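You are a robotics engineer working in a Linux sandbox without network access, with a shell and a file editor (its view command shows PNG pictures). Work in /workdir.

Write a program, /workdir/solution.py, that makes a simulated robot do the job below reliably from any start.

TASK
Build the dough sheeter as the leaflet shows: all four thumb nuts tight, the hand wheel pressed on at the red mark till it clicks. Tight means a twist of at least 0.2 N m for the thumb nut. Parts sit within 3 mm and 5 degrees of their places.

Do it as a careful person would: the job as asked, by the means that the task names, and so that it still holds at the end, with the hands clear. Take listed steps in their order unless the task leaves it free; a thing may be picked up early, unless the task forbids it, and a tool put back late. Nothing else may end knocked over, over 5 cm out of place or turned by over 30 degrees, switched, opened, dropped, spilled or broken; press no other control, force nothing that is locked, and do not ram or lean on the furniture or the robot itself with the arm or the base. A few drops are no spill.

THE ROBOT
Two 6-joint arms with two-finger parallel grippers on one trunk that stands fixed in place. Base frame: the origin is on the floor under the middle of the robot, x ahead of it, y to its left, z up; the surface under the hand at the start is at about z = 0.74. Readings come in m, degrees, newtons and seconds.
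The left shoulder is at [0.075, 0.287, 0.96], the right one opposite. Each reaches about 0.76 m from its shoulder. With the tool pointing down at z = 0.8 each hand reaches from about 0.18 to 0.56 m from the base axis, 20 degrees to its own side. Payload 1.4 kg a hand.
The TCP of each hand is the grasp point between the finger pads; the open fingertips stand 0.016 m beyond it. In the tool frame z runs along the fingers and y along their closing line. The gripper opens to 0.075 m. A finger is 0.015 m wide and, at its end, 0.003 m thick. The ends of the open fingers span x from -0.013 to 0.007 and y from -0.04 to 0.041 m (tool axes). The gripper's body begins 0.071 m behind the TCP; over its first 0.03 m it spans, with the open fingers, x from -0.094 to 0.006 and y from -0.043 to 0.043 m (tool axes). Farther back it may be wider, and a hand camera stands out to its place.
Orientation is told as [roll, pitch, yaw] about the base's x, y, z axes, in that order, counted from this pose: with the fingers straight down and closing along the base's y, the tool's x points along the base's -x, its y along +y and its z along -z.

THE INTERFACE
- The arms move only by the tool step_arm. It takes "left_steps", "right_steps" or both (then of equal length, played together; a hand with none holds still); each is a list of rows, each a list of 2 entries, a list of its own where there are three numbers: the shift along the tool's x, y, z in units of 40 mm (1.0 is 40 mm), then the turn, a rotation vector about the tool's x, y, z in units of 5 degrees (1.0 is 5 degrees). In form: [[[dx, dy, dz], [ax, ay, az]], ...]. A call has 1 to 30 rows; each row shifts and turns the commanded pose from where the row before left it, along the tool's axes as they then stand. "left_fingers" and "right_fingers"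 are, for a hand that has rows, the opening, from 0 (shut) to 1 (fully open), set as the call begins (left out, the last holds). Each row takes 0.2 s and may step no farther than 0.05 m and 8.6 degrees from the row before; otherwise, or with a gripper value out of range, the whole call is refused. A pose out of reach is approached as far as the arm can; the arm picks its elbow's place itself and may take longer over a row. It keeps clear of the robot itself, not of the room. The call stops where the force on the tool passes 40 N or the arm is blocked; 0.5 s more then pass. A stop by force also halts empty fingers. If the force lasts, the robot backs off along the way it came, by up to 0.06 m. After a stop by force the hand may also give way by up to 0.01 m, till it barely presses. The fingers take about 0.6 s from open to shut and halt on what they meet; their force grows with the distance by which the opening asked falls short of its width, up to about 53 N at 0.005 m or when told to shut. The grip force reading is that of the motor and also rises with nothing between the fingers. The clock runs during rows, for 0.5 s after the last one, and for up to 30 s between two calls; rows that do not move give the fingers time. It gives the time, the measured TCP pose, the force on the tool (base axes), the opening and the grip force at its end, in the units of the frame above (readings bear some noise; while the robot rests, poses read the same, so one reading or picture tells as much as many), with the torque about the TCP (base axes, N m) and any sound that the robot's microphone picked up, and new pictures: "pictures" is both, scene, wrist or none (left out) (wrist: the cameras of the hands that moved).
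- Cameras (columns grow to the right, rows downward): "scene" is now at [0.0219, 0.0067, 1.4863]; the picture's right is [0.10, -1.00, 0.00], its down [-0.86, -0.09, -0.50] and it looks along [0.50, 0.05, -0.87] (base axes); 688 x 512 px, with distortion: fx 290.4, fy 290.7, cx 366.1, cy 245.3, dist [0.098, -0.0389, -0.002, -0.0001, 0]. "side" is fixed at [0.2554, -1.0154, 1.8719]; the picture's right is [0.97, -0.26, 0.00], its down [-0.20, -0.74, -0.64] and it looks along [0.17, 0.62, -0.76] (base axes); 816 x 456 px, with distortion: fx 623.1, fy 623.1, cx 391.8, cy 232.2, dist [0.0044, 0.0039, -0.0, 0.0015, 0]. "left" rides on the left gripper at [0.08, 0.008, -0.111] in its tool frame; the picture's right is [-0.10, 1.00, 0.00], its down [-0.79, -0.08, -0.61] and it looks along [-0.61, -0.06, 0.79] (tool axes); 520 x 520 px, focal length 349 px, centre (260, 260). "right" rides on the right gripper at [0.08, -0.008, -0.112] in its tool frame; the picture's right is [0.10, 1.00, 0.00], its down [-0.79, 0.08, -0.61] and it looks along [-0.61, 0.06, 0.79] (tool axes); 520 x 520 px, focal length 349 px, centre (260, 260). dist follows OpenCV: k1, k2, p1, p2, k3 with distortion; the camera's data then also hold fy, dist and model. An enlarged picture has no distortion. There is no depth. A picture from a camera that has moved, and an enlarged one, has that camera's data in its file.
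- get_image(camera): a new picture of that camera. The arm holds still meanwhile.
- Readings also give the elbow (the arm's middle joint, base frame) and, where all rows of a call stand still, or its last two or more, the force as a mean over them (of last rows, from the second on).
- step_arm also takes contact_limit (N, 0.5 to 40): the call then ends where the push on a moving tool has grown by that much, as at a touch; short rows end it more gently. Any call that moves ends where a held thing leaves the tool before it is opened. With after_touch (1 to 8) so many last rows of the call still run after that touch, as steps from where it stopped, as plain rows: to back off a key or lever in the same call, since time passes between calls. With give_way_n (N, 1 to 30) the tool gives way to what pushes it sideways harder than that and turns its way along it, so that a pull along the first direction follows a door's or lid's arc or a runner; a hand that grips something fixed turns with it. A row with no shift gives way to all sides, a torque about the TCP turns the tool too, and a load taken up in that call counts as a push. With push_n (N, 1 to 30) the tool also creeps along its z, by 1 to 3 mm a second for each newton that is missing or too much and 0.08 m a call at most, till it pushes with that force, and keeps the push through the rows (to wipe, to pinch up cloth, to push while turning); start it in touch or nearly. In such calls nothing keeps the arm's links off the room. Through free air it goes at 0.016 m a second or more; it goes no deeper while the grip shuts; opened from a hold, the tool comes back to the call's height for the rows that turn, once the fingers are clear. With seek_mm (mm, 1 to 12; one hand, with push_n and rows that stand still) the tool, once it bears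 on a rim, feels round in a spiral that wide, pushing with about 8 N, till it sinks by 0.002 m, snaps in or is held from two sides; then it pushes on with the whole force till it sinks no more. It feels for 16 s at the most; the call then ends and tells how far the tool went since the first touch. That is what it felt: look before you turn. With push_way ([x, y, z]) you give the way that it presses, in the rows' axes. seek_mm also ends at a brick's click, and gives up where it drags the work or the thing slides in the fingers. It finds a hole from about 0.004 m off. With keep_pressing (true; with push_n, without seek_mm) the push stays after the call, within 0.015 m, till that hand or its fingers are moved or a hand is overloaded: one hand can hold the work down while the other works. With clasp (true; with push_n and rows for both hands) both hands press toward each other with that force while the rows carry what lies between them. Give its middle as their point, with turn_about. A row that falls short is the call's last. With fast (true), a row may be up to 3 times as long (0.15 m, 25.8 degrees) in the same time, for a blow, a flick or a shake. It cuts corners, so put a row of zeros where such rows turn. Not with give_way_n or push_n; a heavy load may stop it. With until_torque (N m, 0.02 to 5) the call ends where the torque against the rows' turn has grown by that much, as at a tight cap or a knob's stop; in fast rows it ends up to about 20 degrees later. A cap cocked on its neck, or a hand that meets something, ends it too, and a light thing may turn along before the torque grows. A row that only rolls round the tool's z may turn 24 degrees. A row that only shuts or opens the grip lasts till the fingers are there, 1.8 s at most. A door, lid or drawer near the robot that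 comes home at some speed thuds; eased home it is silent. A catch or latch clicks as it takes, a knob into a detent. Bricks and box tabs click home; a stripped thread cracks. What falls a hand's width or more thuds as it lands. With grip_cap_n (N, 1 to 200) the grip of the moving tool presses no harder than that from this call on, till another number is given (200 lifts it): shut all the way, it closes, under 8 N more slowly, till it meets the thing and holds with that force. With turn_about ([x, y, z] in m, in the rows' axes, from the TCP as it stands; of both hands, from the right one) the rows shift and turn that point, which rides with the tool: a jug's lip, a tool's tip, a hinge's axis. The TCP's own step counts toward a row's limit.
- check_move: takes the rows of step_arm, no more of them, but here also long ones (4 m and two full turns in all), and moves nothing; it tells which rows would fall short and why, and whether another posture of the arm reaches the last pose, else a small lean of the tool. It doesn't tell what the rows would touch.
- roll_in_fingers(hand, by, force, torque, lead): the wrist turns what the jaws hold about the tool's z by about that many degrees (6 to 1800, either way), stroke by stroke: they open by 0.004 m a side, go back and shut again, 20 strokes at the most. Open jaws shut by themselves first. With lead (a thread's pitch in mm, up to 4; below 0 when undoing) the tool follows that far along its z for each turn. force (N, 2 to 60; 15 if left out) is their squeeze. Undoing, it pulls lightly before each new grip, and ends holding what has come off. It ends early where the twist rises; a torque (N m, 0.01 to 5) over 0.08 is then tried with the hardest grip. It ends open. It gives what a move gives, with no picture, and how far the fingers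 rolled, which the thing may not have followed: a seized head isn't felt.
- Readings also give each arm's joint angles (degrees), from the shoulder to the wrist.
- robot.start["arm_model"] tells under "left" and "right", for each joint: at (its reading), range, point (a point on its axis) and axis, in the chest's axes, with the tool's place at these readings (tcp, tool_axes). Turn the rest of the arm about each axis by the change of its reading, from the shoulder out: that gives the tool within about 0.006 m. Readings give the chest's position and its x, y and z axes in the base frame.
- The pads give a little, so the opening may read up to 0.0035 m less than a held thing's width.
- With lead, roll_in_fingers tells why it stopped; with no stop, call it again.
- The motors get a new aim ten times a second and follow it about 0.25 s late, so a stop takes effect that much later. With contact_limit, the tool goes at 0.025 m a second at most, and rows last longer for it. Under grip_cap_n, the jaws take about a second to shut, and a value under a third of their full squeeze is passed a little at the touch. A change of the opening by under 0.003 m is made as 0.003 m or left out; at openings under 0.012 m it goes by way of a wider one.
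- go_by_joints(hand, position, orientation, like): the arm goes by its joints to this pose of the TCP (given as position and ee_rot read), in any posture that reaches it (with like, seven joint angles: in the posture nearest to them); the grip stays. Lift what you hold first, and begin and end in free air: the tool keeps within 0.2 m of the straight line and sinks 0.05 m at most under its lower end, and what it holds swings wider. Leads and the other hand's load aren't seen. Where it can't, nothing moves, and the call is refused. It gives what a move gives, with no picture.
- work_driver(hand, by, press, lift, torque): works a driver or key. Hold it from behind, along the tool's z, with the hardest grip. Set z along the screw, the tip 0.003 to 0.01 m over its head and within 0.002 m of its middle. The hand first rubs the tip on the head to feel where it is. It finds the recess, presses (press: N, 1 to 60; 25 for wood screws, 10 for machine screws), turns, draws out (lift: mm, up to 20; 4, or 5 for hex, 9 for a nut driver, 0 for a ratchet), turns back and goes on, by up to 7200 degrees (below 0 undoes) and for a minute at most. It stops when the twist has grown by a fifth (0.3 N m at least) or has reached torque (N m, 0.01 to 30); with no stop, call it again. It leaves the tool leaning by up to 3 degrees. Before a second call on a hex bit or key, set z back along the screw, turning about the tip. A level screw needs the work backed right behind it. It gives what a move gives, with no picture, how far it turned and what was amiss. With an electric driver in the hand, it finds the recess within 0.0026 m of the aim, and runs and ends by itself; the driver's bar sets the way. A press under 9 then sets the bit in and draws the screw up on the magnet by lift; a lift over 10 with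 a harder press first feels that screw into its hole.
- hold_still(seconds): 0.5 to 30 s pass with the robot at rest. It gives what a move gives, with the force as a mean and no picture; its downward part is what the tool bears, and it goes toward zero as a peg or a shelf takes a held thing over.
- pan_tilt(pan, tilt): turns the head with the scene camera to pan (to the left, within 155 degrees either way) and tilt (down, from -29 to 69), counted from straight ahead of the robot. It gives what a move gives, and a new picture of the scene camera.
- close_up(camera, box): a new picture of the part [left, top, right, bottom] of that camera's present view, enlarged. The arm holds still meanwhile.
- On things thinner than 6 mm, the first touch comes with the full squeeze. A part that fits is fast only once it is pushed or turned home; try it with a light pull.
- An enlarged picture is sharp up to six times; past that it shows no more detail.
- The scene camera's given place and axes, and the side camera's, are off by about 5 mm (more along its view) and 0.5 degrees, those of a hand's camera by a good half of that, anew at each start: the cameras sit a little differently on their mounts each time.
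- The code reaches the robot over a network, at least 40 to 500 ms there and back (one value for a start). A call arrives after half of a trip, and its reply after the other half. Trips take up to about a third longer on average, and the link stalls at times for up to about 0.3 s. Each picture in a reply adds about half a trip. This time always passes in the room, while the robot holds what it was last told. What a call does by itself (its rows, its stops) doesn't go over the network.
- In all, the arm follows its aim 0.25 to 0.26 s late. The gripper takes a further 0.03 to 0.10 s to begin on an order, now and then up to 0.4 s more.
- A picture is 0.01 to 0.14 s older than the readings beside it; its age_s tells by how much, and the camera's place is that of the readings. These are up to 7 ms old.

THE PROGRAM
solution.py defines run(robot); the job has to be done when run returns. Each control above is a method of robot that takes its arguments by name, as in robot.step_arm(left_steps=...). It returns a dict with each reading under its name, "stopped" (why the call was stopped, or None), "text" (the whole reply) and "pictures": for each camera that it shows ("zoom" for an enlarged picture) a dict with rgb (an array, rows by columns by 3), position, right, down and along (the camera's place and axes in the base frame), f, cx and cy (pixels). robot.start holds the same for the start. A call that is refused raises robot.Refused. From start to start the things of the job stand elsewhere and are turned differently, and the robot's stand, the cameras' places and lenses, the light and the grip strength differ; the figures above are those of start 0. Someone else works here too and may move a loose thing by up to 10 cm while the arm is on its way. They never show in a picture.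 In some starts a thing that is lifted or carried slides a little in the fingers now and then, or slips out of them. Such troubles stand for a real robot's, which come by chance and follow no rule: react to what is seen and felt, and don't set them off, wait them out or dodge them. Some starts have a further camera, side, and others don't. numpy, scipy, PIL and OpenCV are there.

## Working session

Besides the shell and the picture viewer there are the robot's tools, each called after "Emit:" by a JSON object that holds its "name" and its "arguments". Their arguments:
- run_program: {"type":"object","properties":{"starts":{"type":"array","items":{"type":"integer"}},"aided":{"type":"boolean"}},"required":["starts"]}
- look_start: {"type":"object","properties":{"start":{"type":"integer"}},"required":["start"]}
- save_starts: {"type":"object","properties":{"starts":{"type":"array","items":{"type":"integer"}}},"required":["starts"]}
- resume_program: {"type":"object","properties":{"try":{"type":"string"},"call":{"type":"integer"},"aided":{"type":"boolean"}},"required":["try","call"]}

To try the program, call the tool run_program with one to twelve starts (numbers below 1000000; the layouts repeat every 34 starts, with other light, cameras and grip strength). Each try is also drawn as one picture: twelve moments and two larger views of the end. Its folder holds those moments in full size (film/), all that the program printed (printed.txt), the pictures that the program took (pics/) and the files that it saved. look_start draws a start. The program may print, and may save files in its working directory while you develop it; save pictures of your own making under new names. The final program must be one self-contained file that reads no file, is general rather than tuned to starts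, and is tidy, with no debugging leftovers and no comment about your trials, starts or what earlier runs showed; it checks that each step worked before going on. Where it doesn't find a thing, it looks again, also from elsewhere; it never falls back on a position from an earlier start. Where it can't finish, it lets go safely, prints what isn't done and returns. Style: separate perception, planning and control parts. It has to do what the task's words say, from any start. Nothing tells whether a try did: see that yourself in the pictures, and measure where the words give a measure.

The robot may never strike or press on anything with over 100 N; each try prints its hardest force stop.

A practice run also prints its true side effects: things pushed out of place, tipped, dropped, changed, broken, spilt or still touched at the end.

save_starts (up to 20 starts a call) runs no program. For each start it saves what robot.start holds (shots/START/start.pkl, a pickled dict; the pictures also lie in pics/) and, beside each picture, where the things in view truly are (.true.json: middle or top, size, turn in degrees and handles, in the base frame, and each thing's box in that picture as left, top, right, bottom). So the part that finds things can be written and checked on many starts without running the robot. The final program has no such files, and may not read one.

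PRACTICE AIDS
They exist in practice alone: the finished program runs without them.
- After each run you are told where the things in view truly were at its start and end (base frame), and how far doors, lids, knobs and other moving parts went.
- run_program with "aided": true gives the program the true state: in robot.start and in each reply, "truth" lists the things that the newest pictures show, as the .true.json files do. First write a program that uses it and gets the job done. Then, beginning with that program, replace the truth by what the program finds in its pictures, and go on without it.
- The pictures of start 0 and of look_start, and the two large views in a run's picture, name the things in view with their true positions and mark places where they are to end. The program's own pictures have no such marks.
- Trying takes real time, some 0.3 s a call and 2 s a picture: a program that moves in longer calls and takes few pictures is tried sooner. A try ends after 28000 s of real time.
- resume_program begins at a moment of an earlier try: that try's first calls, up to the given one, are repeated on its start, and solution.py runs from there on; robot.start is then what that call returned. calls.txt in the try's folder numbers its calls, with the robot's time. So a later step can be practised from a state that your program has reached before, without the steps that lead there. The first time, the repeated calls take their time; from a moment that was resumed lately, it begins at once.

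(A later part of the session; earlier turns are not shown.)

```bash
cd /workdir; sed -n 628,760p runs/040_start3/log.txt | cut -c1-210
```

```text
  #410 748s(5) r n21 [70.6 -499.7 1002.9] [0.1 -1.1 -87.0] F [1 0 0] T [-0.01 -0.02 -0.02] w38.6 g0   
TAKE left block[410 -124 740] cost0.4 drop0 final1 grasp[-18 0 38][0.31 0.00 -0.95]
  #411 756s(5) l n30 [403.1 -100.9 861.4] [-1.8 -18.2 -45.8] F [-0 0 1] T [0.00 0.02 -0.01] w38.1 g0 f=38.0  
  #412 757s(1) l n1 [405.3 -104.1 849.8] [-1.7 -18.1 -45.9] F [-1 3 0] T [0.03 0.04 -0.02] w38.1 g0 f=38.0  
  look116 l ok1 tool[-0.7 -0.6 -0.4][0.1 -0.0 -0.1] focus0.91[-0.6 0.3 -0.0][-0.0 -0.0 -0.0] EST-TRUE[-7.4 -7.6 -0.0] ray[0.42 -0.46 -0.78] B0.82 low: pla0.22
  #414 760s(2) l n7 [405.1 -102.8 798.3] [-1.9 -18.6 -45.6] F [0 0 1] T [0.01 0.03 0.00] w38.1 g0   
     glide [-0.2 1.9 -53.5][-0.4 -0.0 0.2] left [-0.3 -0.2 -1.9][0.1 0.2 -0.1]
  look117 l ok1 tool[-0.4 -0.4 0.4][0.0 -0.0 -0.0] focus0.83[-0.0 0.2 -0.0][-0.0 -0.0 0.2] EST-TRUE[-7.4 -7.4 -0.0] ray[0.51 -0.56 -0.65] B0.81 low: boa0.03
  #416 763s(2) l n5 [404.5 -102.8 778.4] [-1.9 -18.4 -45.7] F [-0 0 0] T [-0.02 -0.02 -0.02] w38.1 g0   
     glide [-0.0 0.4 -18.4][0.1 0.2 0.2] left [0.4 0.2 1.5][-0.0 0.1 0.3]
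  #417 764s(2) l n1 [405.9 -103.8 780.4] [-2.3 -18.4 -45.0] F [-2 2 1] T [0.00 -0.02 0.00] w38.1 g0   
     glide [0.4 0.2 1.5][-0.0 0.1 0.3] left [-0.9 1.2 -0.5][0.2 -0.2 -0.3]
  #418 765s(1) l n1 [404.2 -102.4 778.8] [-2.0 -18.2 -45.2] F [-2 2 -0] T [-0.04 0.01 0.00] w38.1 g0   
     glide [-0.9 1.2 -0.5][0.2 -0.2 -0.3] left [0.7 -0.3 1.1][-0.1 -0.1 -0.2]
  #419 766s(2) l n1 [404.2 -102.9 778.8] [-2.1 -18.2 -45.2] F [0 0 1] T [0.00 -0.05 -0.03] w23.5 g54 f=0.0  
  #420 769s(3) l n7 [403.5 -101.3 825.7] [-2.0 -17.8 -45.3] F [0 -0 -1] T [-0.02 0.01 0.01] w23.5 g54   
     glide [0.0 0.0 50.0][0.0 0.0 0.0] left [1.0 -1.0 3.1][-0.4 -0.2 0.1]
  look118 l ok1 tool[0.3 0.8 -0.5][0.1 0.0 0.1] grip0.78[-1.4 -0.1 0.5][0.2 0.2 0.4] EST-TRUE[-7.6 -8.0 0.1] ray[0.55 -0.59 -0.59] tilt1 B0.81 low: pla0.30
LOWER_ONTO left upper bearing block away from the red mark cost0.4 drop0 final1 grasp[-18 0 38][0.31 0.00 -0.95]
  #422 775s(9) l n20 [460.6 176.2 915.1] [-1.8 -17.8 0.3] F [-1 1 -1] T [-0.01 0.02 -0.02] w23.5 g54   
STRESS block [0.0 0.0 0.0][0.0 0.0 0.0]
  look119 l ok1 tool[0.5 -0.5 0.4][-0.1 -0.1 -0.1] grip0.80[-0.5 -0.5 0.7][0.4 -0.6 -0.1] EST-TRUE[-5.8 -8.3 -1.3] ray[0.82 -0.03 -0.58] tilt1 B0.90 low: spa0.44
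  #424 776s(2) l n1 [459.1 174.9 908.6] [-1.2 -16.9 -0.1] F [0 -0 -0] T [0.02 0.03 -0.01] w23.5 g54   
     glide [-1.7 -0.9 -6.4][0.8 0.9 0.0] left [-0.2 0.3 0.1][0.2 0.0 0.2]
  look120 l ok1 tool[0.3 0.5 0.1][0.0 -0.0 0.1] grip0.79[0.0 0.1 0.0][-0.1 0.0 -0.0] EST-TRUE[-6.3 -7.8 -1.0] ray[0.81 -0.02 -0.59] tilt1 B0.91 low: spa0.38
  #426 779s(4) l n5 [458.6 174.7 894.5] [-1.3 -16.9 -0.1] F [-0 0 0] T [0.00 0.01 0.01] w23.5 g54 contact_limit=15  
     glide [-0.5 -0.2 -14.9][0.1 0.0 0.1] left [0.0 -0.1 -0.8][0.2 0.0 0.1]
  look121 l ok1 tool[-0.0 0.1 0.0][-0.0 0.0 0.0] grip0.78[0.1 0.1 -0.1][-0.1 0.0 0.0] EST-TRUE[-5.9 -7.8 -1.1] ray[0.81 -0.03 -0.59] tilt1 B0.90 low: spa0.40
  #428 783s(7) l n8 [459.2 173.7 859.8] [-1.0 -17.0 0.3] F [1 -0 0] T [-0.01 0.04 0.01] w23.5 g55 contact_limit=15  
     glide [0.0 -0.1 -34.9][0.1 0.0 0.1] left [-0.7 0.7 -0.2][-0.2 0.1 -0.4]
  look122 l ok1 tool[-0.0 -0.3 0.1][-0.1 -0.0 0.0] grip0.69[-0.0 0.1 0.0][-0.1 -0.1 -0.1] EST-TRUE[-6.2 -8.6 0.3] ray[0.81 -0.02 -0.58] B0.86 low: spa0.38
  #430 786s(7) l n7 [459.6 175.2 843.6] [-1.1 -17.4 0.0] F [-1 0 2] T [0.00 0.03 -0.01] w23.5 g54 contact_limit=15 stopped in row 7 (left hand): the force on the tool changed by as much as was asked; the comman
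     glide [-0.6 0.9 -27.3][-0.2 0.2 -0.5] left [-1.1 -0.6 -11.1][-0.1 0.6 -0.2]
  look123 l ok1 tool[-0.1 -0.3 0.1][-0.0 -0.0 -0.0] grip0.76[-0.0 0.1 0.1][-0.0 0.0 -0.2] EST-TRUE[-5.7 -7.4 -0.6] ray[0.81 -0.02 -0.58] B0.88 low: spa0.36
  #432 789s(6) l n4 [459.7 175.7 843.4] [-1.2 -16.9 -0.3] F [-2 -0 3] T [-0.01 0.02 0.00] w23.5 g54 contact_limit=15 stopped in row 4 (left hand): the force on the tool changed by as much as was asked; the comm
     glide [-1.0 -0.4 -11.2][-0.0 0.6 -0.3] left [-1.1 -0.9 -10.9][0.0 0.1 0.1]
  look124 l ok1 tool[-0.1 -0.4 0.2][-0.0 -0.0 -0.0] grip0.72[0.0 0.0 -0.0][-0.0 0.1 -0.0] EST-TRUE[-5.9 -6.4 -0.8] ray[0.81 -0.03 -0.59] tilt1 B0.87 low: spa0.33
  #434 792s(6) l n4 [460.0 174.5 843.6] [-1.2 -16.9 -0.4] F [-2 -0 3] T [-0.04 -0.01 -0.02] w23.5 g54 contact_limit=15 stopped in row 4 (left hand): the force on the tool changed by as much as was asked; the co
     glide [-1.0 -0.5 -11.2][0.1 0.0 0.1] left [-1.3 0.7 -11.3][0.1 0.0 0.2]
  look125 l ok1 tool[0.1 0.2 -0.0][0.0 -0.0 0.0] grip0.71[0.0 -0.0 0.0][-0.0 0.0 0.0] EST-TRUE[-6.5 -7.4 -0.7] ray[0.81 -0.03 -0.59] tilt1 B0.86 low: spa0.37
  #436 794s(3) l n1 [460.1 174.7 842.1] [-1.2 -16.5 -0.4] F [-2 0 0] T [0.00 -0.04 -0.03] w31.6 g0 f=32.0  
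  #437 796s(2) l n7 [459.5 175.5 890.4] [-1.1 -16.4 -0.4] F [-0 0 0] T [-0.03 -0.03 0.01] w31.6 g0   
     glide [0.0 0.0 50.0][0.0 0.0 0.0] left [0.8 -0.6 1.8][-0.1 -0.1 -0.0]
  look126 l ok1 tool[-0.2 -0.1 -0.5][0.0 0.1 -0.1] EST-TRUE[-7.8 -7.0 -12.0] ray[0.65 -0.02 -0.76] tilt2 last0.34 B0.81 low: blo0.34 spa0.47
CHECK_SEATED block[472 167 796]
  #439 802s(4) l n20 [70.0 499.6 1002.0] [0.2 -1.1 87.2] F [1 -0 -0] T [0.04 0.00 -0.01] w31.6 g0   
SETBACK in check_seated the part is not in its seat
SETBACK in lower_onto the part is not in its seat
WITHDRAW
SURVEY upper bearing block away from the red mark
HUNT block[472 167 796]  upper bearing block away from the red mark
  HUNT1 block views1 10s found0
     *95 [0.86] [476 168 819] up [-0.00 -0.03 1.00]  EST-TRUE[-3.5 -5.6 -7.1] tilt2
      89 [0.81] [473 167 825] up [-0.00 -0.02 1.00]  EST-TRUE[-7.3 -6.9 -1.2] tilt2
      76 [0.80] [475 168 822] up [-0.00 0.02 -1.00]  EST-TRUE[-5.4 -6.3 -3.8] tilt2
  #449 825s(11) l n29 [474.9 232.7 893.5] [1.1 -42.2 -81.6] F [-0 0 2] T [0.03 0.02 -0.02] w75.0 g0 f=75.0  
  look127 l ok1 tool[0.0 0.0 0.2][0.1 -0.0 0.0] EST-TRUE[-7.8 -7.0 -12.0] ray[0.11 -0.87 -0.47] tilt2 last-1.00 B0.61 low: pla0.39 spa0.24
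  HUNT1 block views2 12s found1
     *205 [0.84 0.87] [472 167 826] up [-0.01 -0.03 1.00]  EST-TRUE[-7.6 -7.2 -0.4] tilt2
      166 [0.82 0.78] [472 167 826] up [-0.01 0.03 -1.00]  EST-TRUE[-7.6 -7.2 -0.4] tilt2
      45 [0.86 0.22] [477 169 817] up [-0.01 -0.03 1.00]  EST-TRUE[-2.6 -5.2 -8.9] tilt2
WORLD missing {} [('lea', 'l', '[791 136 735]'), ('bas', 'l', '[473 62 740]'), ('gua', 'l', '[565 505 740]'), ('dri', 'l', '[544 294 766]'), ('whe', 'l', '[762 -209 740]'), ('blo', 'l', '[472 166 808]'), ('blo'
EASE block[472 166 808] upper bearing block away from the red mark 
TAKE left block[472 166 808] cost0.1 drop12 final1 grasp[-18 0 36][0.00 0.00 -1.00]
  #451 842s(9) l n17 [462.5 174.1 913.4] [-3.5 0.6 -0.5] F [-0 0 -0] T [-0.02 0.00 -0.05] w38.1 g0 f=38.0  
  look128 l ok1 tool[1.1 0.8 -0.3][0.1 -0.2 0.1] focus0.81[0.1 -0.2 0.1][0.3 -0.1 -0.1] EST-TRUE[-7.6 -7.5 -0.3] ray[0.46 -0.04 -0.89] tilt2 B0.82 low: spa0.24
  #453 845s(2) l n7 [460.6 174.6 860.3] [-3.1 1.0 -0.6] F [-2 1 1] T [0.00 0.04 0.03] w38.1 g0   
     glide [-1.5 0.5 -53.4][0.3 0.2 -0.0] left [0.7 -0.3 -0.3][-0.1 -0.2 0.1]
  look129 l ok1 tool[0.3 -0.2 -0.2][-0.1 -0.0 -0.0] focus0.83[-0.1 0.2 -0.1][-0.0 0.0 0.0] EST-TRUE[-7.7 -7.3 -0.4] ray[0.58 -0.05 -0.82] tilt2 B0.78 low: 
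  #455 848s(2) l n5 [461.2 174.4 844.2] [-3.1 1.0 -0.5] F [-1 -1 1] T [-0.01 -0.01 -0.01] w38.1 g0   
     glide [0.4 -0.3 -16.2][-0.1 -0.2 0.1] left [-0.2 -0.2 -0.1][-0.1 -0.2 -0.0]
  #456 850s(2) l n1 [461.6 174.5 843.8] [-3.1 1.0 -0.5] F [1 0 3] T [-0.03 -0.08 0.02] w23.5 g54 f=0.0  
  #457 852s(4) l n4 [461.4 173.6 844.2] [-2.3 0.5 -0.7] F [4 0 0] T [0.01 -0.01 0.02] w23.5 g54 contact_limit=15  
     glide [-0.2 -1.1 0.9][1.3 -0.3 -0.0] left [-0.0 -0.2 0.4][0.5 0.2 0.2]
  look130 l ok1 tool[0.0 0.2 -0.2][0.0 0.0 0.0] grip0.76[-0.3 -0.3 0.1][0.1 -0.0 0.2] EST-TRUE[-7.4 -7.8 -0.0] ray[0.63 -0.04 -0.78] tilt1 B0.89 low: spa0.22
  #459 854s(4) l n1 [461.2 173.4 843.7] [-1.5 0.6 -0.3] F [-2 1 -0] T [0.01 0.03 0.00] w23.5 g54 contact_limit=15  
     glide [-0.3 -0.2 -1.3][0.5 0.2 0.4] left [-0.2 0.0 -0.8][-0.3 0.1 -0.0]
  look131 l ok1 tool[0.1 -0.1 0.1][-0.0 -0.0 -0.0] grip0.73[-0.1 -0.1 0.1][-0.0 -0.0 0.2] EST-TRUE[-7.3 -7.8 -0.5] ray[0.62 -0.03 -0.78] B0.91 low: spa0.26
  #461 856s(3) l n1 [460.4 174.4 843.1] [-1.3 0.8 -0.1] F [0 -2 0] T [0.00 0.00 -0.04] w31.6 g0 f=32.0  
  #462 858s(2) l n7 [461.0 174.0 891.5] [-1.3 0.8 -0.1] F [-0 -0 -0] T [-0.01 -0.04 -0.01] w31.6 g0   
     glide [0.0 0.0 50.0][0.0 0.0 0.0] left [-0.3 0.6 1.6][-0.0 -0.1 0.0]
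  look132 l ok1 tool[0.1 0.0 -0.5][-0.0 0.0 -0.1] EST-TRUE[-7.8 -7.0 -12.0] ray[0.48 -0.02 -0.88] tilt2 last0.41 B0.86 low: blo0.41
CHECK_SEATED block[472 167 796]
  #464 864s(3) l n20 [69.5 498.2 1004.3] [-0.2 -1.0 87.1] F [-0 1 1] T [0.00 -0.01 0.01] w31.6 g0   
SETBACK in check_seated the part is not in its seat
SETBACK in ease the part is not in its seat
WITHDRAW
SURVEY upper bearing block away from the red mark
HUNT block[472 167 796]  upper bearing block away from the red mark
  HUNT3 block views1 10s found0
     *94 [0.85] [477 169 819] up [0.01 -0.03 1.00]  EST-TRUE[-3.1 -5.5 -7.4] tilt2
      93 [0.83] [473 167 825] up [0.00 -0.02 1.00]  EST-TRUE[-7.0 -6.9 -1.2] tilt2
      80 [0.81] [475 168 822] up [0.01 0.02 -1.00]  EST-TRUE[-5.2 -6.3 -3.7] tilt2
  #474 888s(10) l n29 [474.2 234.7 888.1] [0.2 -41.7 -80.9] F [-1 -0 0] T [0.02 0.05 0.00] w75.0 g0 f=75.0  
  look133 l ok1 tool[-0.2 0.3 -0.0][0.1 0.0 0.0] EST-TRUE[-7.8 -7.0 -12.0] ray[0.11 -0.88 -0.46] tilt2 last-1.00 B0.63 low: pla0.36 spa0.16
  HUNT3 block views2 9s found1
     *210 [0.84 0.90] [473 167 826] up [0.00 -0.03 1.00]  EST-TRUE[-7.3 -7.1 -0.4] tilt2
      163 [0.82 0.77] [473 167 826] up [0.00 0.03 -1.00]  EST-TRUE[-7.4 -7.2 -0.4] tilt2
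      55 [0.83 0.31] [478 169 817] up [-0.00 -0.03 1.00]  EST-TRUE[-2.4 -5.2 -9.0] tilt2
WORLD missing {} [('lea', 'l', '[791 136 735]'), ('bas', 'l', '[473 62 740]'), ('gua', 'l', '[565 505 740]'), ('dri', 'l', '[544 294 766]'), ('whe', 'l', '[762 -209 740]'), ('blo', 'l', '[473 166 808]'), ('blo'
EASE block[473 166 808] upper bearing block away from the red mark 
TAKE left block[473 166 808] cost0.6 drop12 final1 grasp[-18 0 37][0.17 0.00 -0.98]
  #476 902s(7) l n16 [462.0 176.1 913.2] [-3.4 -9.8 -0.3] F [-1 1 -0] T [0.01 0.00 -0.02] w38.1 g0 f=38.0  
  look134 l ok1 tool[0.3 0.5 0.1][0.0 -0.0 0.1] focus0.83[-0.2 -0.2 -0.0][0.2 -0.1 -0.2] EST-TRUE[-7.6 -7.4 -0.4] ray[0.56 -0.05 -0.83] tilt2 B0.77 low: spa0.17
  #478 905s(2) l n7 [460.6 175.7 862.8] [-3.1 -9.8 -0.3] F [1 0 0] T [0.02 0.05 0.02] w38.1 g0   
     glide [-0.5 -1.2 -52.7][0.5 0.0 -0.1] left [0.8 -1.1 -2.3][0.2 0.0 -0.1]
  look135 l ok1 tool[0.0 0.1 0.3][-0.0 -0.0 0.0] focus0.81[-0.1 0.0 -0.0][-0.1 0.0 0.2] EST-TRUE[-7.7 -7.3 -0.4] ray[0.68 -0.06 -0.73] tilt2 B0.77 low: spa0.20
  #480 908s(2) l n5 [461.5 173.6 844.4] [-3.2 -9.7 -0.3] F [-0 -1 -1] T [-0.03 0.00 -0.01] w38.1 g0   
     glide [0.8 -1.6 -18.6][0.1 0.0 0.1] left [-0.2 0.5 -0.2][0.2 -0.1 0.1]
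  #481 910s(2) l n1 [461.4 173.5 844.0] [-2.8 -9.7 -0.5] F [-1 1 0] T [0.01 0.04 -0.03] w23.5 g53 f=0.0  
  #482 911s(4) l n4 [461.2 172.7 844.1] [-1.5 -9.4 -0.6] F [-1 1 2] T [-0.05 0.03 0.01] w23.5 g54 contact_limit=15  
     glide [0.1 -0.3 1.1][1.4 0.2 -0.0] left [0.3 0.5 0.9][0.1 -0.1 -0.2]
  look136 l ok1 tool[0.0 0.3 0.1][0.0 0.0 0.0] grip0.75[-0.5 0.1 0.3][-0.2 -0.2 0.0] EST-TRUE[-7.4 -7.9 -0.5] ray[0.73 -0.03 -0.68] B0.89 low: spa0.37
  #484 913s(3) l n1 [461.3 173.0 844.0] [-1.5 -9.4 -0.6] F [1 0 5] T [-0.08 -0.01 -0.03] w23.5 g54 contact_limit=15  
     glide [-0.2 0.2 -0.9][-0.1 0.1 -0.2] left [-0.3 -0.1 -0.8][-0.1 0.1 -0.2]
  look137 l ok1 tool[0.0 -0.1 0.0][-0.0 -0.0 -0.0] grip0.76[-0.2 0.0 0.2][-0.1 -0.1 0.0] EST-TRUE[-7.1 -7.7 -0.7] ray[0.73 -0.03 -0.68] B0.88 low: spa0.38
  #486 916s(4) l n1 [461.8 173.4 844.4] [-1.5 -9.5 -0.5] F [0 -0 -0] T [0.02 0.00 0.00] w31.6 g0 f=32.0  
  #487 918s(2) l n7 [461.8 173.2 892.2] [-1.5 -9.5 -0.6] F [3 0 0] T [-0.02 -0.02 -0.02] w31.6 g0   
     glide [0.0 0.0 50.0][0.0 0.0 0.0] left [0.1 0.4 2.3][0.0 -0.0 0.1]
  look138 l ok1 tool[-0.1 -0.0 -0.4][-0.0 0.1 -0.0] EST-TRUE[-7.8 -7.0 -12.0] ray[0.58 -0.02 -0.82] tilt2 last0.36 B0.85 low: blo0.36
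CHECK_SEATED block[472 167 796]
  #489 924s(3) l n20 [70.7 501.0 1004.0] [0.1 -1.1 86.9] F [-1 0 0] T [-0.02 -0.02 0.04] w31.6 g0   
SETBACK in check_seated the part is not in its seat
SETBACK in ease the part is not in its seat
WITHDRAW
SURVEY upper bearing block away from the red mark
HUNT block[472 167 796]  upper bearing block away from the red mark
  HUNT5 block views1 7s found0
     *98 [0.87] [477 168 819] up [0.01 -0.03 1.00]  EST-TRUE[-3.2 -5.5 -7.2] tilt2
      94 [0.83] [473 167 825] up [0.01 -0.02 1.00]  EST-TRUE[-7.1 -7.0 -1.1] tilt2
      79 [0.80] [475 168 822] up [0.01 0.02 -1.00]  EST-TRUE[-5.3 -6.4 -3.6] tilt2
  #499 946s(9) l n29 [476.7 233.8 890.6] [0.9 -42.1 -81.4] F [-2 -1 -0] T [0.08 -0.01 0.03] w75.0 g0 f=75.0  
  look139 l ok1 tool[-0.1 -0.0 0.0][0.1 -0.0 -0.0] EST-TRUE[-7.8 -7.0 -12.0] ray[0.10 -0.88 -0.47] tilt2 last-1.00 B0.60 low: pla0.32 spa0.25
```

```bash
cd /workdir/dev; export OMP_NUM_THREADS=1 PYTHONPATH=.:$PYTHONPATH; cat pic.py; python3 pic.py 040_start3 760 123 126 127 133; sed -n 905,960p ../runs/040_start3/log.txt | cut -c1-200
```

```text
import cv2,numpy as np,sys
run=sys.argv[1]; W=int(sys.argv[2])
ims=[cv2.imread(f'/workdir/runs/{run}/ov/{k if k[0]=="h" else k.zfill(3)}.jpg') for k in sys.argv[3:]]
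ims=[cv2.resize(i,(W,W*i.shape[0]//i.shape[1]),interpolation=cv2.INTER_AREA) for i in ims]
H=int(W*.78); ims=[np.pad(i,((0,max(0,H-i.shape[0])),(0,0),(0,0)))[:H] for i in ims]
if len(ims)%2: ims.append(0*ims[0])
cv2.imwrite('/tmp/a.png',np.vstack([np.hstack(ims[k:k+2]) for k in range(0,len(ims),2)]))
     glide [-1.8 0.3 -15.6][-0.4 -0.5 0.4] left [-0.2 0.5 0.5][-0.0 -0.1 0.3]
  #592 1175s(2) r n1 [488.0 174.9 837.8] [1.5 -78.8 -1.5] F [0 1 -0] T [0.00 0.02 0.03] w23.5 g54 f=0.0  
  #593 1177s(3) r n5 [488.8 174.6 838.4] [5.6 -77.4 -5.5] F [0 -0 0] T [0.01 -0.01 -0.04] w23.5 g54 contact_limit=15  
     glide [0.9 -0.3 0.6][1.8 1.6 0.5] left [0.0 -0.1 -0.0][0.9 0.3 0.5]
  look160 r ok1 tool[-0.1 0.1 -0.4][-0.1 0.1 0.1] grip0.38[0.0 0.0 0.0][0.0 0.0 0.0] EST-TRUE[-6.9 -7.6 -0.8] ray[0.94 0.06 0.34] tilt2 B0.62 low: blo0.38 bas0.39 spa0.35
  #595 1179s(3) r n4 [489.0 173.9 838.2] [10.4 -77.1 -9.9] F [2 4 -0] T [-0.31 -0.08 -0.52] w23.5 g54 contact_limit=15  
     glide [0.1 -0.2 -1.7][1.0 0.2 0.3] left [-0.1 0.5 -1.5][-0.1 0.1 0.0]
  look161 r ok1 tool[-0.1 0.3 0.2][-0.0 0.0 0.1] grip0.30[0.0 0.0 0.0][0.0 0.0 0.0] EST-TRUE[-6.8 -7.8 -0.7] ray[0.94 0.06 0.34] tilt2 B0.62 low: blo0.30 spa0.31
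  #597 1182s(2) r n1 [488.8 173.8 836.9] [11.7 -77.1 -10.9] F [1 1 0] T [-0.01 0.00 0.00] w32.5 g0 f=32.0  
  #598 1184s(1) r n7 [488.8 174.0 885.7] [11.6 -77.0 -10.6] F [0 1 -0] T [0.00 -0.02 0.04] w32.5 g0   
     glide [0.0 0.0 50.0][0.0 0.0 0.0] left [0.4 -0.8 1.1][-0.0 -0.1 -0.2]
  look162 r ok1 tool[-0.9 0.6 -0.3][-0.2 0.0 0.1] EST-TRUE[-6.8 -7.0 -12.0] ray[0.99 0.07 -0.14] tilt2 last0.36 B0.50 low: bas0.33 blo0.36
CHECK_SEATED block[472 167 796]
  #600 1192s(4) r n30 [245.1 -583.6 980.4] [-12.3 -18.7 -56.4] F [-0 0 0] T [0.01 -0.01 0.04] w32.5 g0   
  #601 1194s(1) r n7 [70.8 -498.9 1004.2] [-0.3 -1.0 -87.1] F [0 1 0] T [0.02 0.03 -0.01] w32.5 g0   
SETBACK in check_seated the part is not in its seat
SETBACK in ease the part is not in its seat
WITHDRAW
SURVEY upper bearing block away from the red mark
HUNT block[472 167 796]  upper bearing block away from the red mark
  HUNT13 block views1 9s found0
     *91 [0.83] [476 168 819] up [-0.01 -0.03 1.00]  EST-TRUE[-2.7 -5.6 -7.1] tilt2
      89 [0.82] [474 167 823] up [-0.02 -0.02 1.00]  EST-TRUE[-5.4 -6.6 -2.8] tilt2
      69 [0.77] [474 168 822] up [-0.01 0.02 -1.00]  EST-TRUE[-4.7 -6.4 -3.6] tilt2
  #611 1219s(11) l n29 [474.6 234.0 890.3] [0.9 -41.8 -81.3] F [-1 -0 -0] T [0.00 -0.01 0.01] w75.0 g0 f=75.0  
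  look163 l ok1 tool[0.1 0.1 -0.0][0.1 -0.0 0.0] EST-TRUE[-6.8 -7.0 -12.0] ray[0.11 -0.88 -0.46] tilt2 last-1.00 B0.62 low: pla0.33 spa0.19
  HUNT13 block views2 10s found1
     *202 [0.82 0.88] [472 167 826] up [-0.02 -0.03 1.00]  EST-TRUE[-6.9 -7.2 -0.3] tilt2
      161 [0.81 0.77] [472 167 826] up [-0.02 0.03 -1.00]  EST-TRUE[-6.9 -7.3 -0.3] tilt2
      46 [0.86 0.24] [477 169 817] up [-0.02 -0.03 1.00]  EST-TRUE[-1.7 -5.2 -8.9] tilt2
WORLD missing {} [('lea', 'l', '[791 136 735]'), ('bas', 'l', '[473 62 740]'), ('gua', 'l', '[565 505 740]'), ('dri', 'l', '[544 294 766]'), ('whe', 'l', '[762 -209 740]'), ('blo', 'l', '[472 166 808]
EASE block[472 166 808] upper bearing block away from the red mark 
TAKE left block[472 166 808] cost3.4 drop12 final1 grasp[-27 0 23][0.95 0.00 -0.31]
  #613 1236s(9) l n20 [453.0 175.0 900.0] [-2.9 -70.6 1.7] F [-0 -1 1] T [-0.01 0.03 0.02] w38.1 g0 f=38.0  
  look164 l ok1 tool[0.3 -0.2 0.5][0.1 -0.1 -0.0] focus0.74[0.2 -0.1 0.4][-0.5 -1.0 0.3] EST-TRUE[-7.0 -7.2 0.1] ray[0.98 -0.03 -0.17] tilt2 B0.48 low: bas0.46
  #615 1239s(2) l n7 [454.1 174.7 844.0] [-3.9 -71.3 3.2] F [1 -0 0] T [0.04 0.00 0.00] w38.1 g0   
     glide [0.4 -0.7 -54.9][-0.3 -0.8 0.5] left [-0.8 -0.8 0.9][-0.0 -0.1 -0.1]
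  look165 l ok1 tool[0.2 -0.0 -0.2][0.1 0.0 -0.0] focus0.79[0.2 0.2 -0.0][0.3 1.0 -0.7] EST-TRUE[-6.4 -7.0 0.1] ray[0.98 -0.02 0.17] tilt2 B0.61 low: boa0.40 spa0.25
  #617 1242s(1) l n4 [452.7 173.0 830.6] [-3.2 -70.4 2.0] F [0 -0 1] T [0.01 0.07 0.03] w38.1 g0   
     glide [-0.2 -0.8 -14.4][0.2 0.8 -0.7] left [1.0 0.8 -1.0][0.0 -0.1 -0.2]
  #618 1243s(1) l n1 [453.5 174.1 829.0] [-3.1 -70.3 1.5] F [0 -0 -1] T [0.01 0.00 0.01] w38.1 g0   
     glide [1.0 0.8 -1.0][0.0 -0.1 -0.2] left [0.2 -0.2 0.6][-0.0 -0.2 0.2]
  #619 1244s(2) l n1 [453.7 174.6 828.8] [-2.9 -70.3 1.5] F [-1 -0 1] T [0.00 -0.03 0.01] w23.5 g54 f=0.0  
   MOVED gap spacer [479 174 803] -> [480 174 792] yaw 91.0 91.0 tilt 0
  #620 1246s(4) l n4 [452.7 172.8 826.2] [1.2 -70.9 -2.5] F [-2 -0 1] T [-0.01 0.04 0.02] w23.5 g54 contact_limit=15  
     glide [-0.5 -1.6 0.1][1.7 -1.2 0.4] left [0.6 0.2 2.6][0.3 -0.6 0.5]
  look166 l ok1 tool[0.1 0.5 -0.5][0.1 0.1 0.1] grip0.74[-0.9 0.1 -0.1][-0.0 0.3 0.1] EST-TRUE[-7.0 -7.3 0.2] ray[0.97 -0.03 0.26] tilt1 B0.85 low: 
  #622 1248s(5) l n4 [452.9 172.5 825.3] [2.5 -71.9 -3.2] F [-0 1 -0] T [-0.04 0.05 -0.02] w23.5 g54 contact_limit=15  
     glide [0.1 -0.4 0.0][0.2 -1.0 0.4] left [-0.1 -0.1 0.8][-0.2 0.0 -0.1]
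  look167 l ok1 tool[0.1 -0.1 0.0][-0.0 -0.0 -0.0] grip0.79[-0.2 0.0 0.4][-0.0 0.2 0.0] EST-TRUE[-6.1 -7.4 0.9] ray[0.96 -0.03 0.27] tilt1 B0.85 low: dri0.50
   MOVED bearing block [479 174 823] -> [479 174 814] yaw -89.0 -89.0 tilt 0
  #624 1251s(3) l n1 [453.5 172.1 826.2] [3.2 -72.3 -4.0] F [-1 0 1] T [-0.02 0.03 0.00] w31.6 g0 f=32.0  
  #625 1253s(2) l n7 [453.9 171.3 878.8] [2.7 -72.9 -3.5] F [0 0 -1] T [0.02 0.02 -0.03] w31.6 g0   
     glide [0.0 0.0 50.0][0.0 0.0 0.0] left [-0.2 1.2 -2.6][0.2 0.6 -0.0]
  look168 l ok1 tool[0.0 0.0 -0.1][-0.0 0.0 -0.0] EST-TRUE[-6.8 -7.0 0.0] ray[1.00 -0.02 -0.09] last0.79 B0.84 low: 
CHECKPOINT 8 call 626
```

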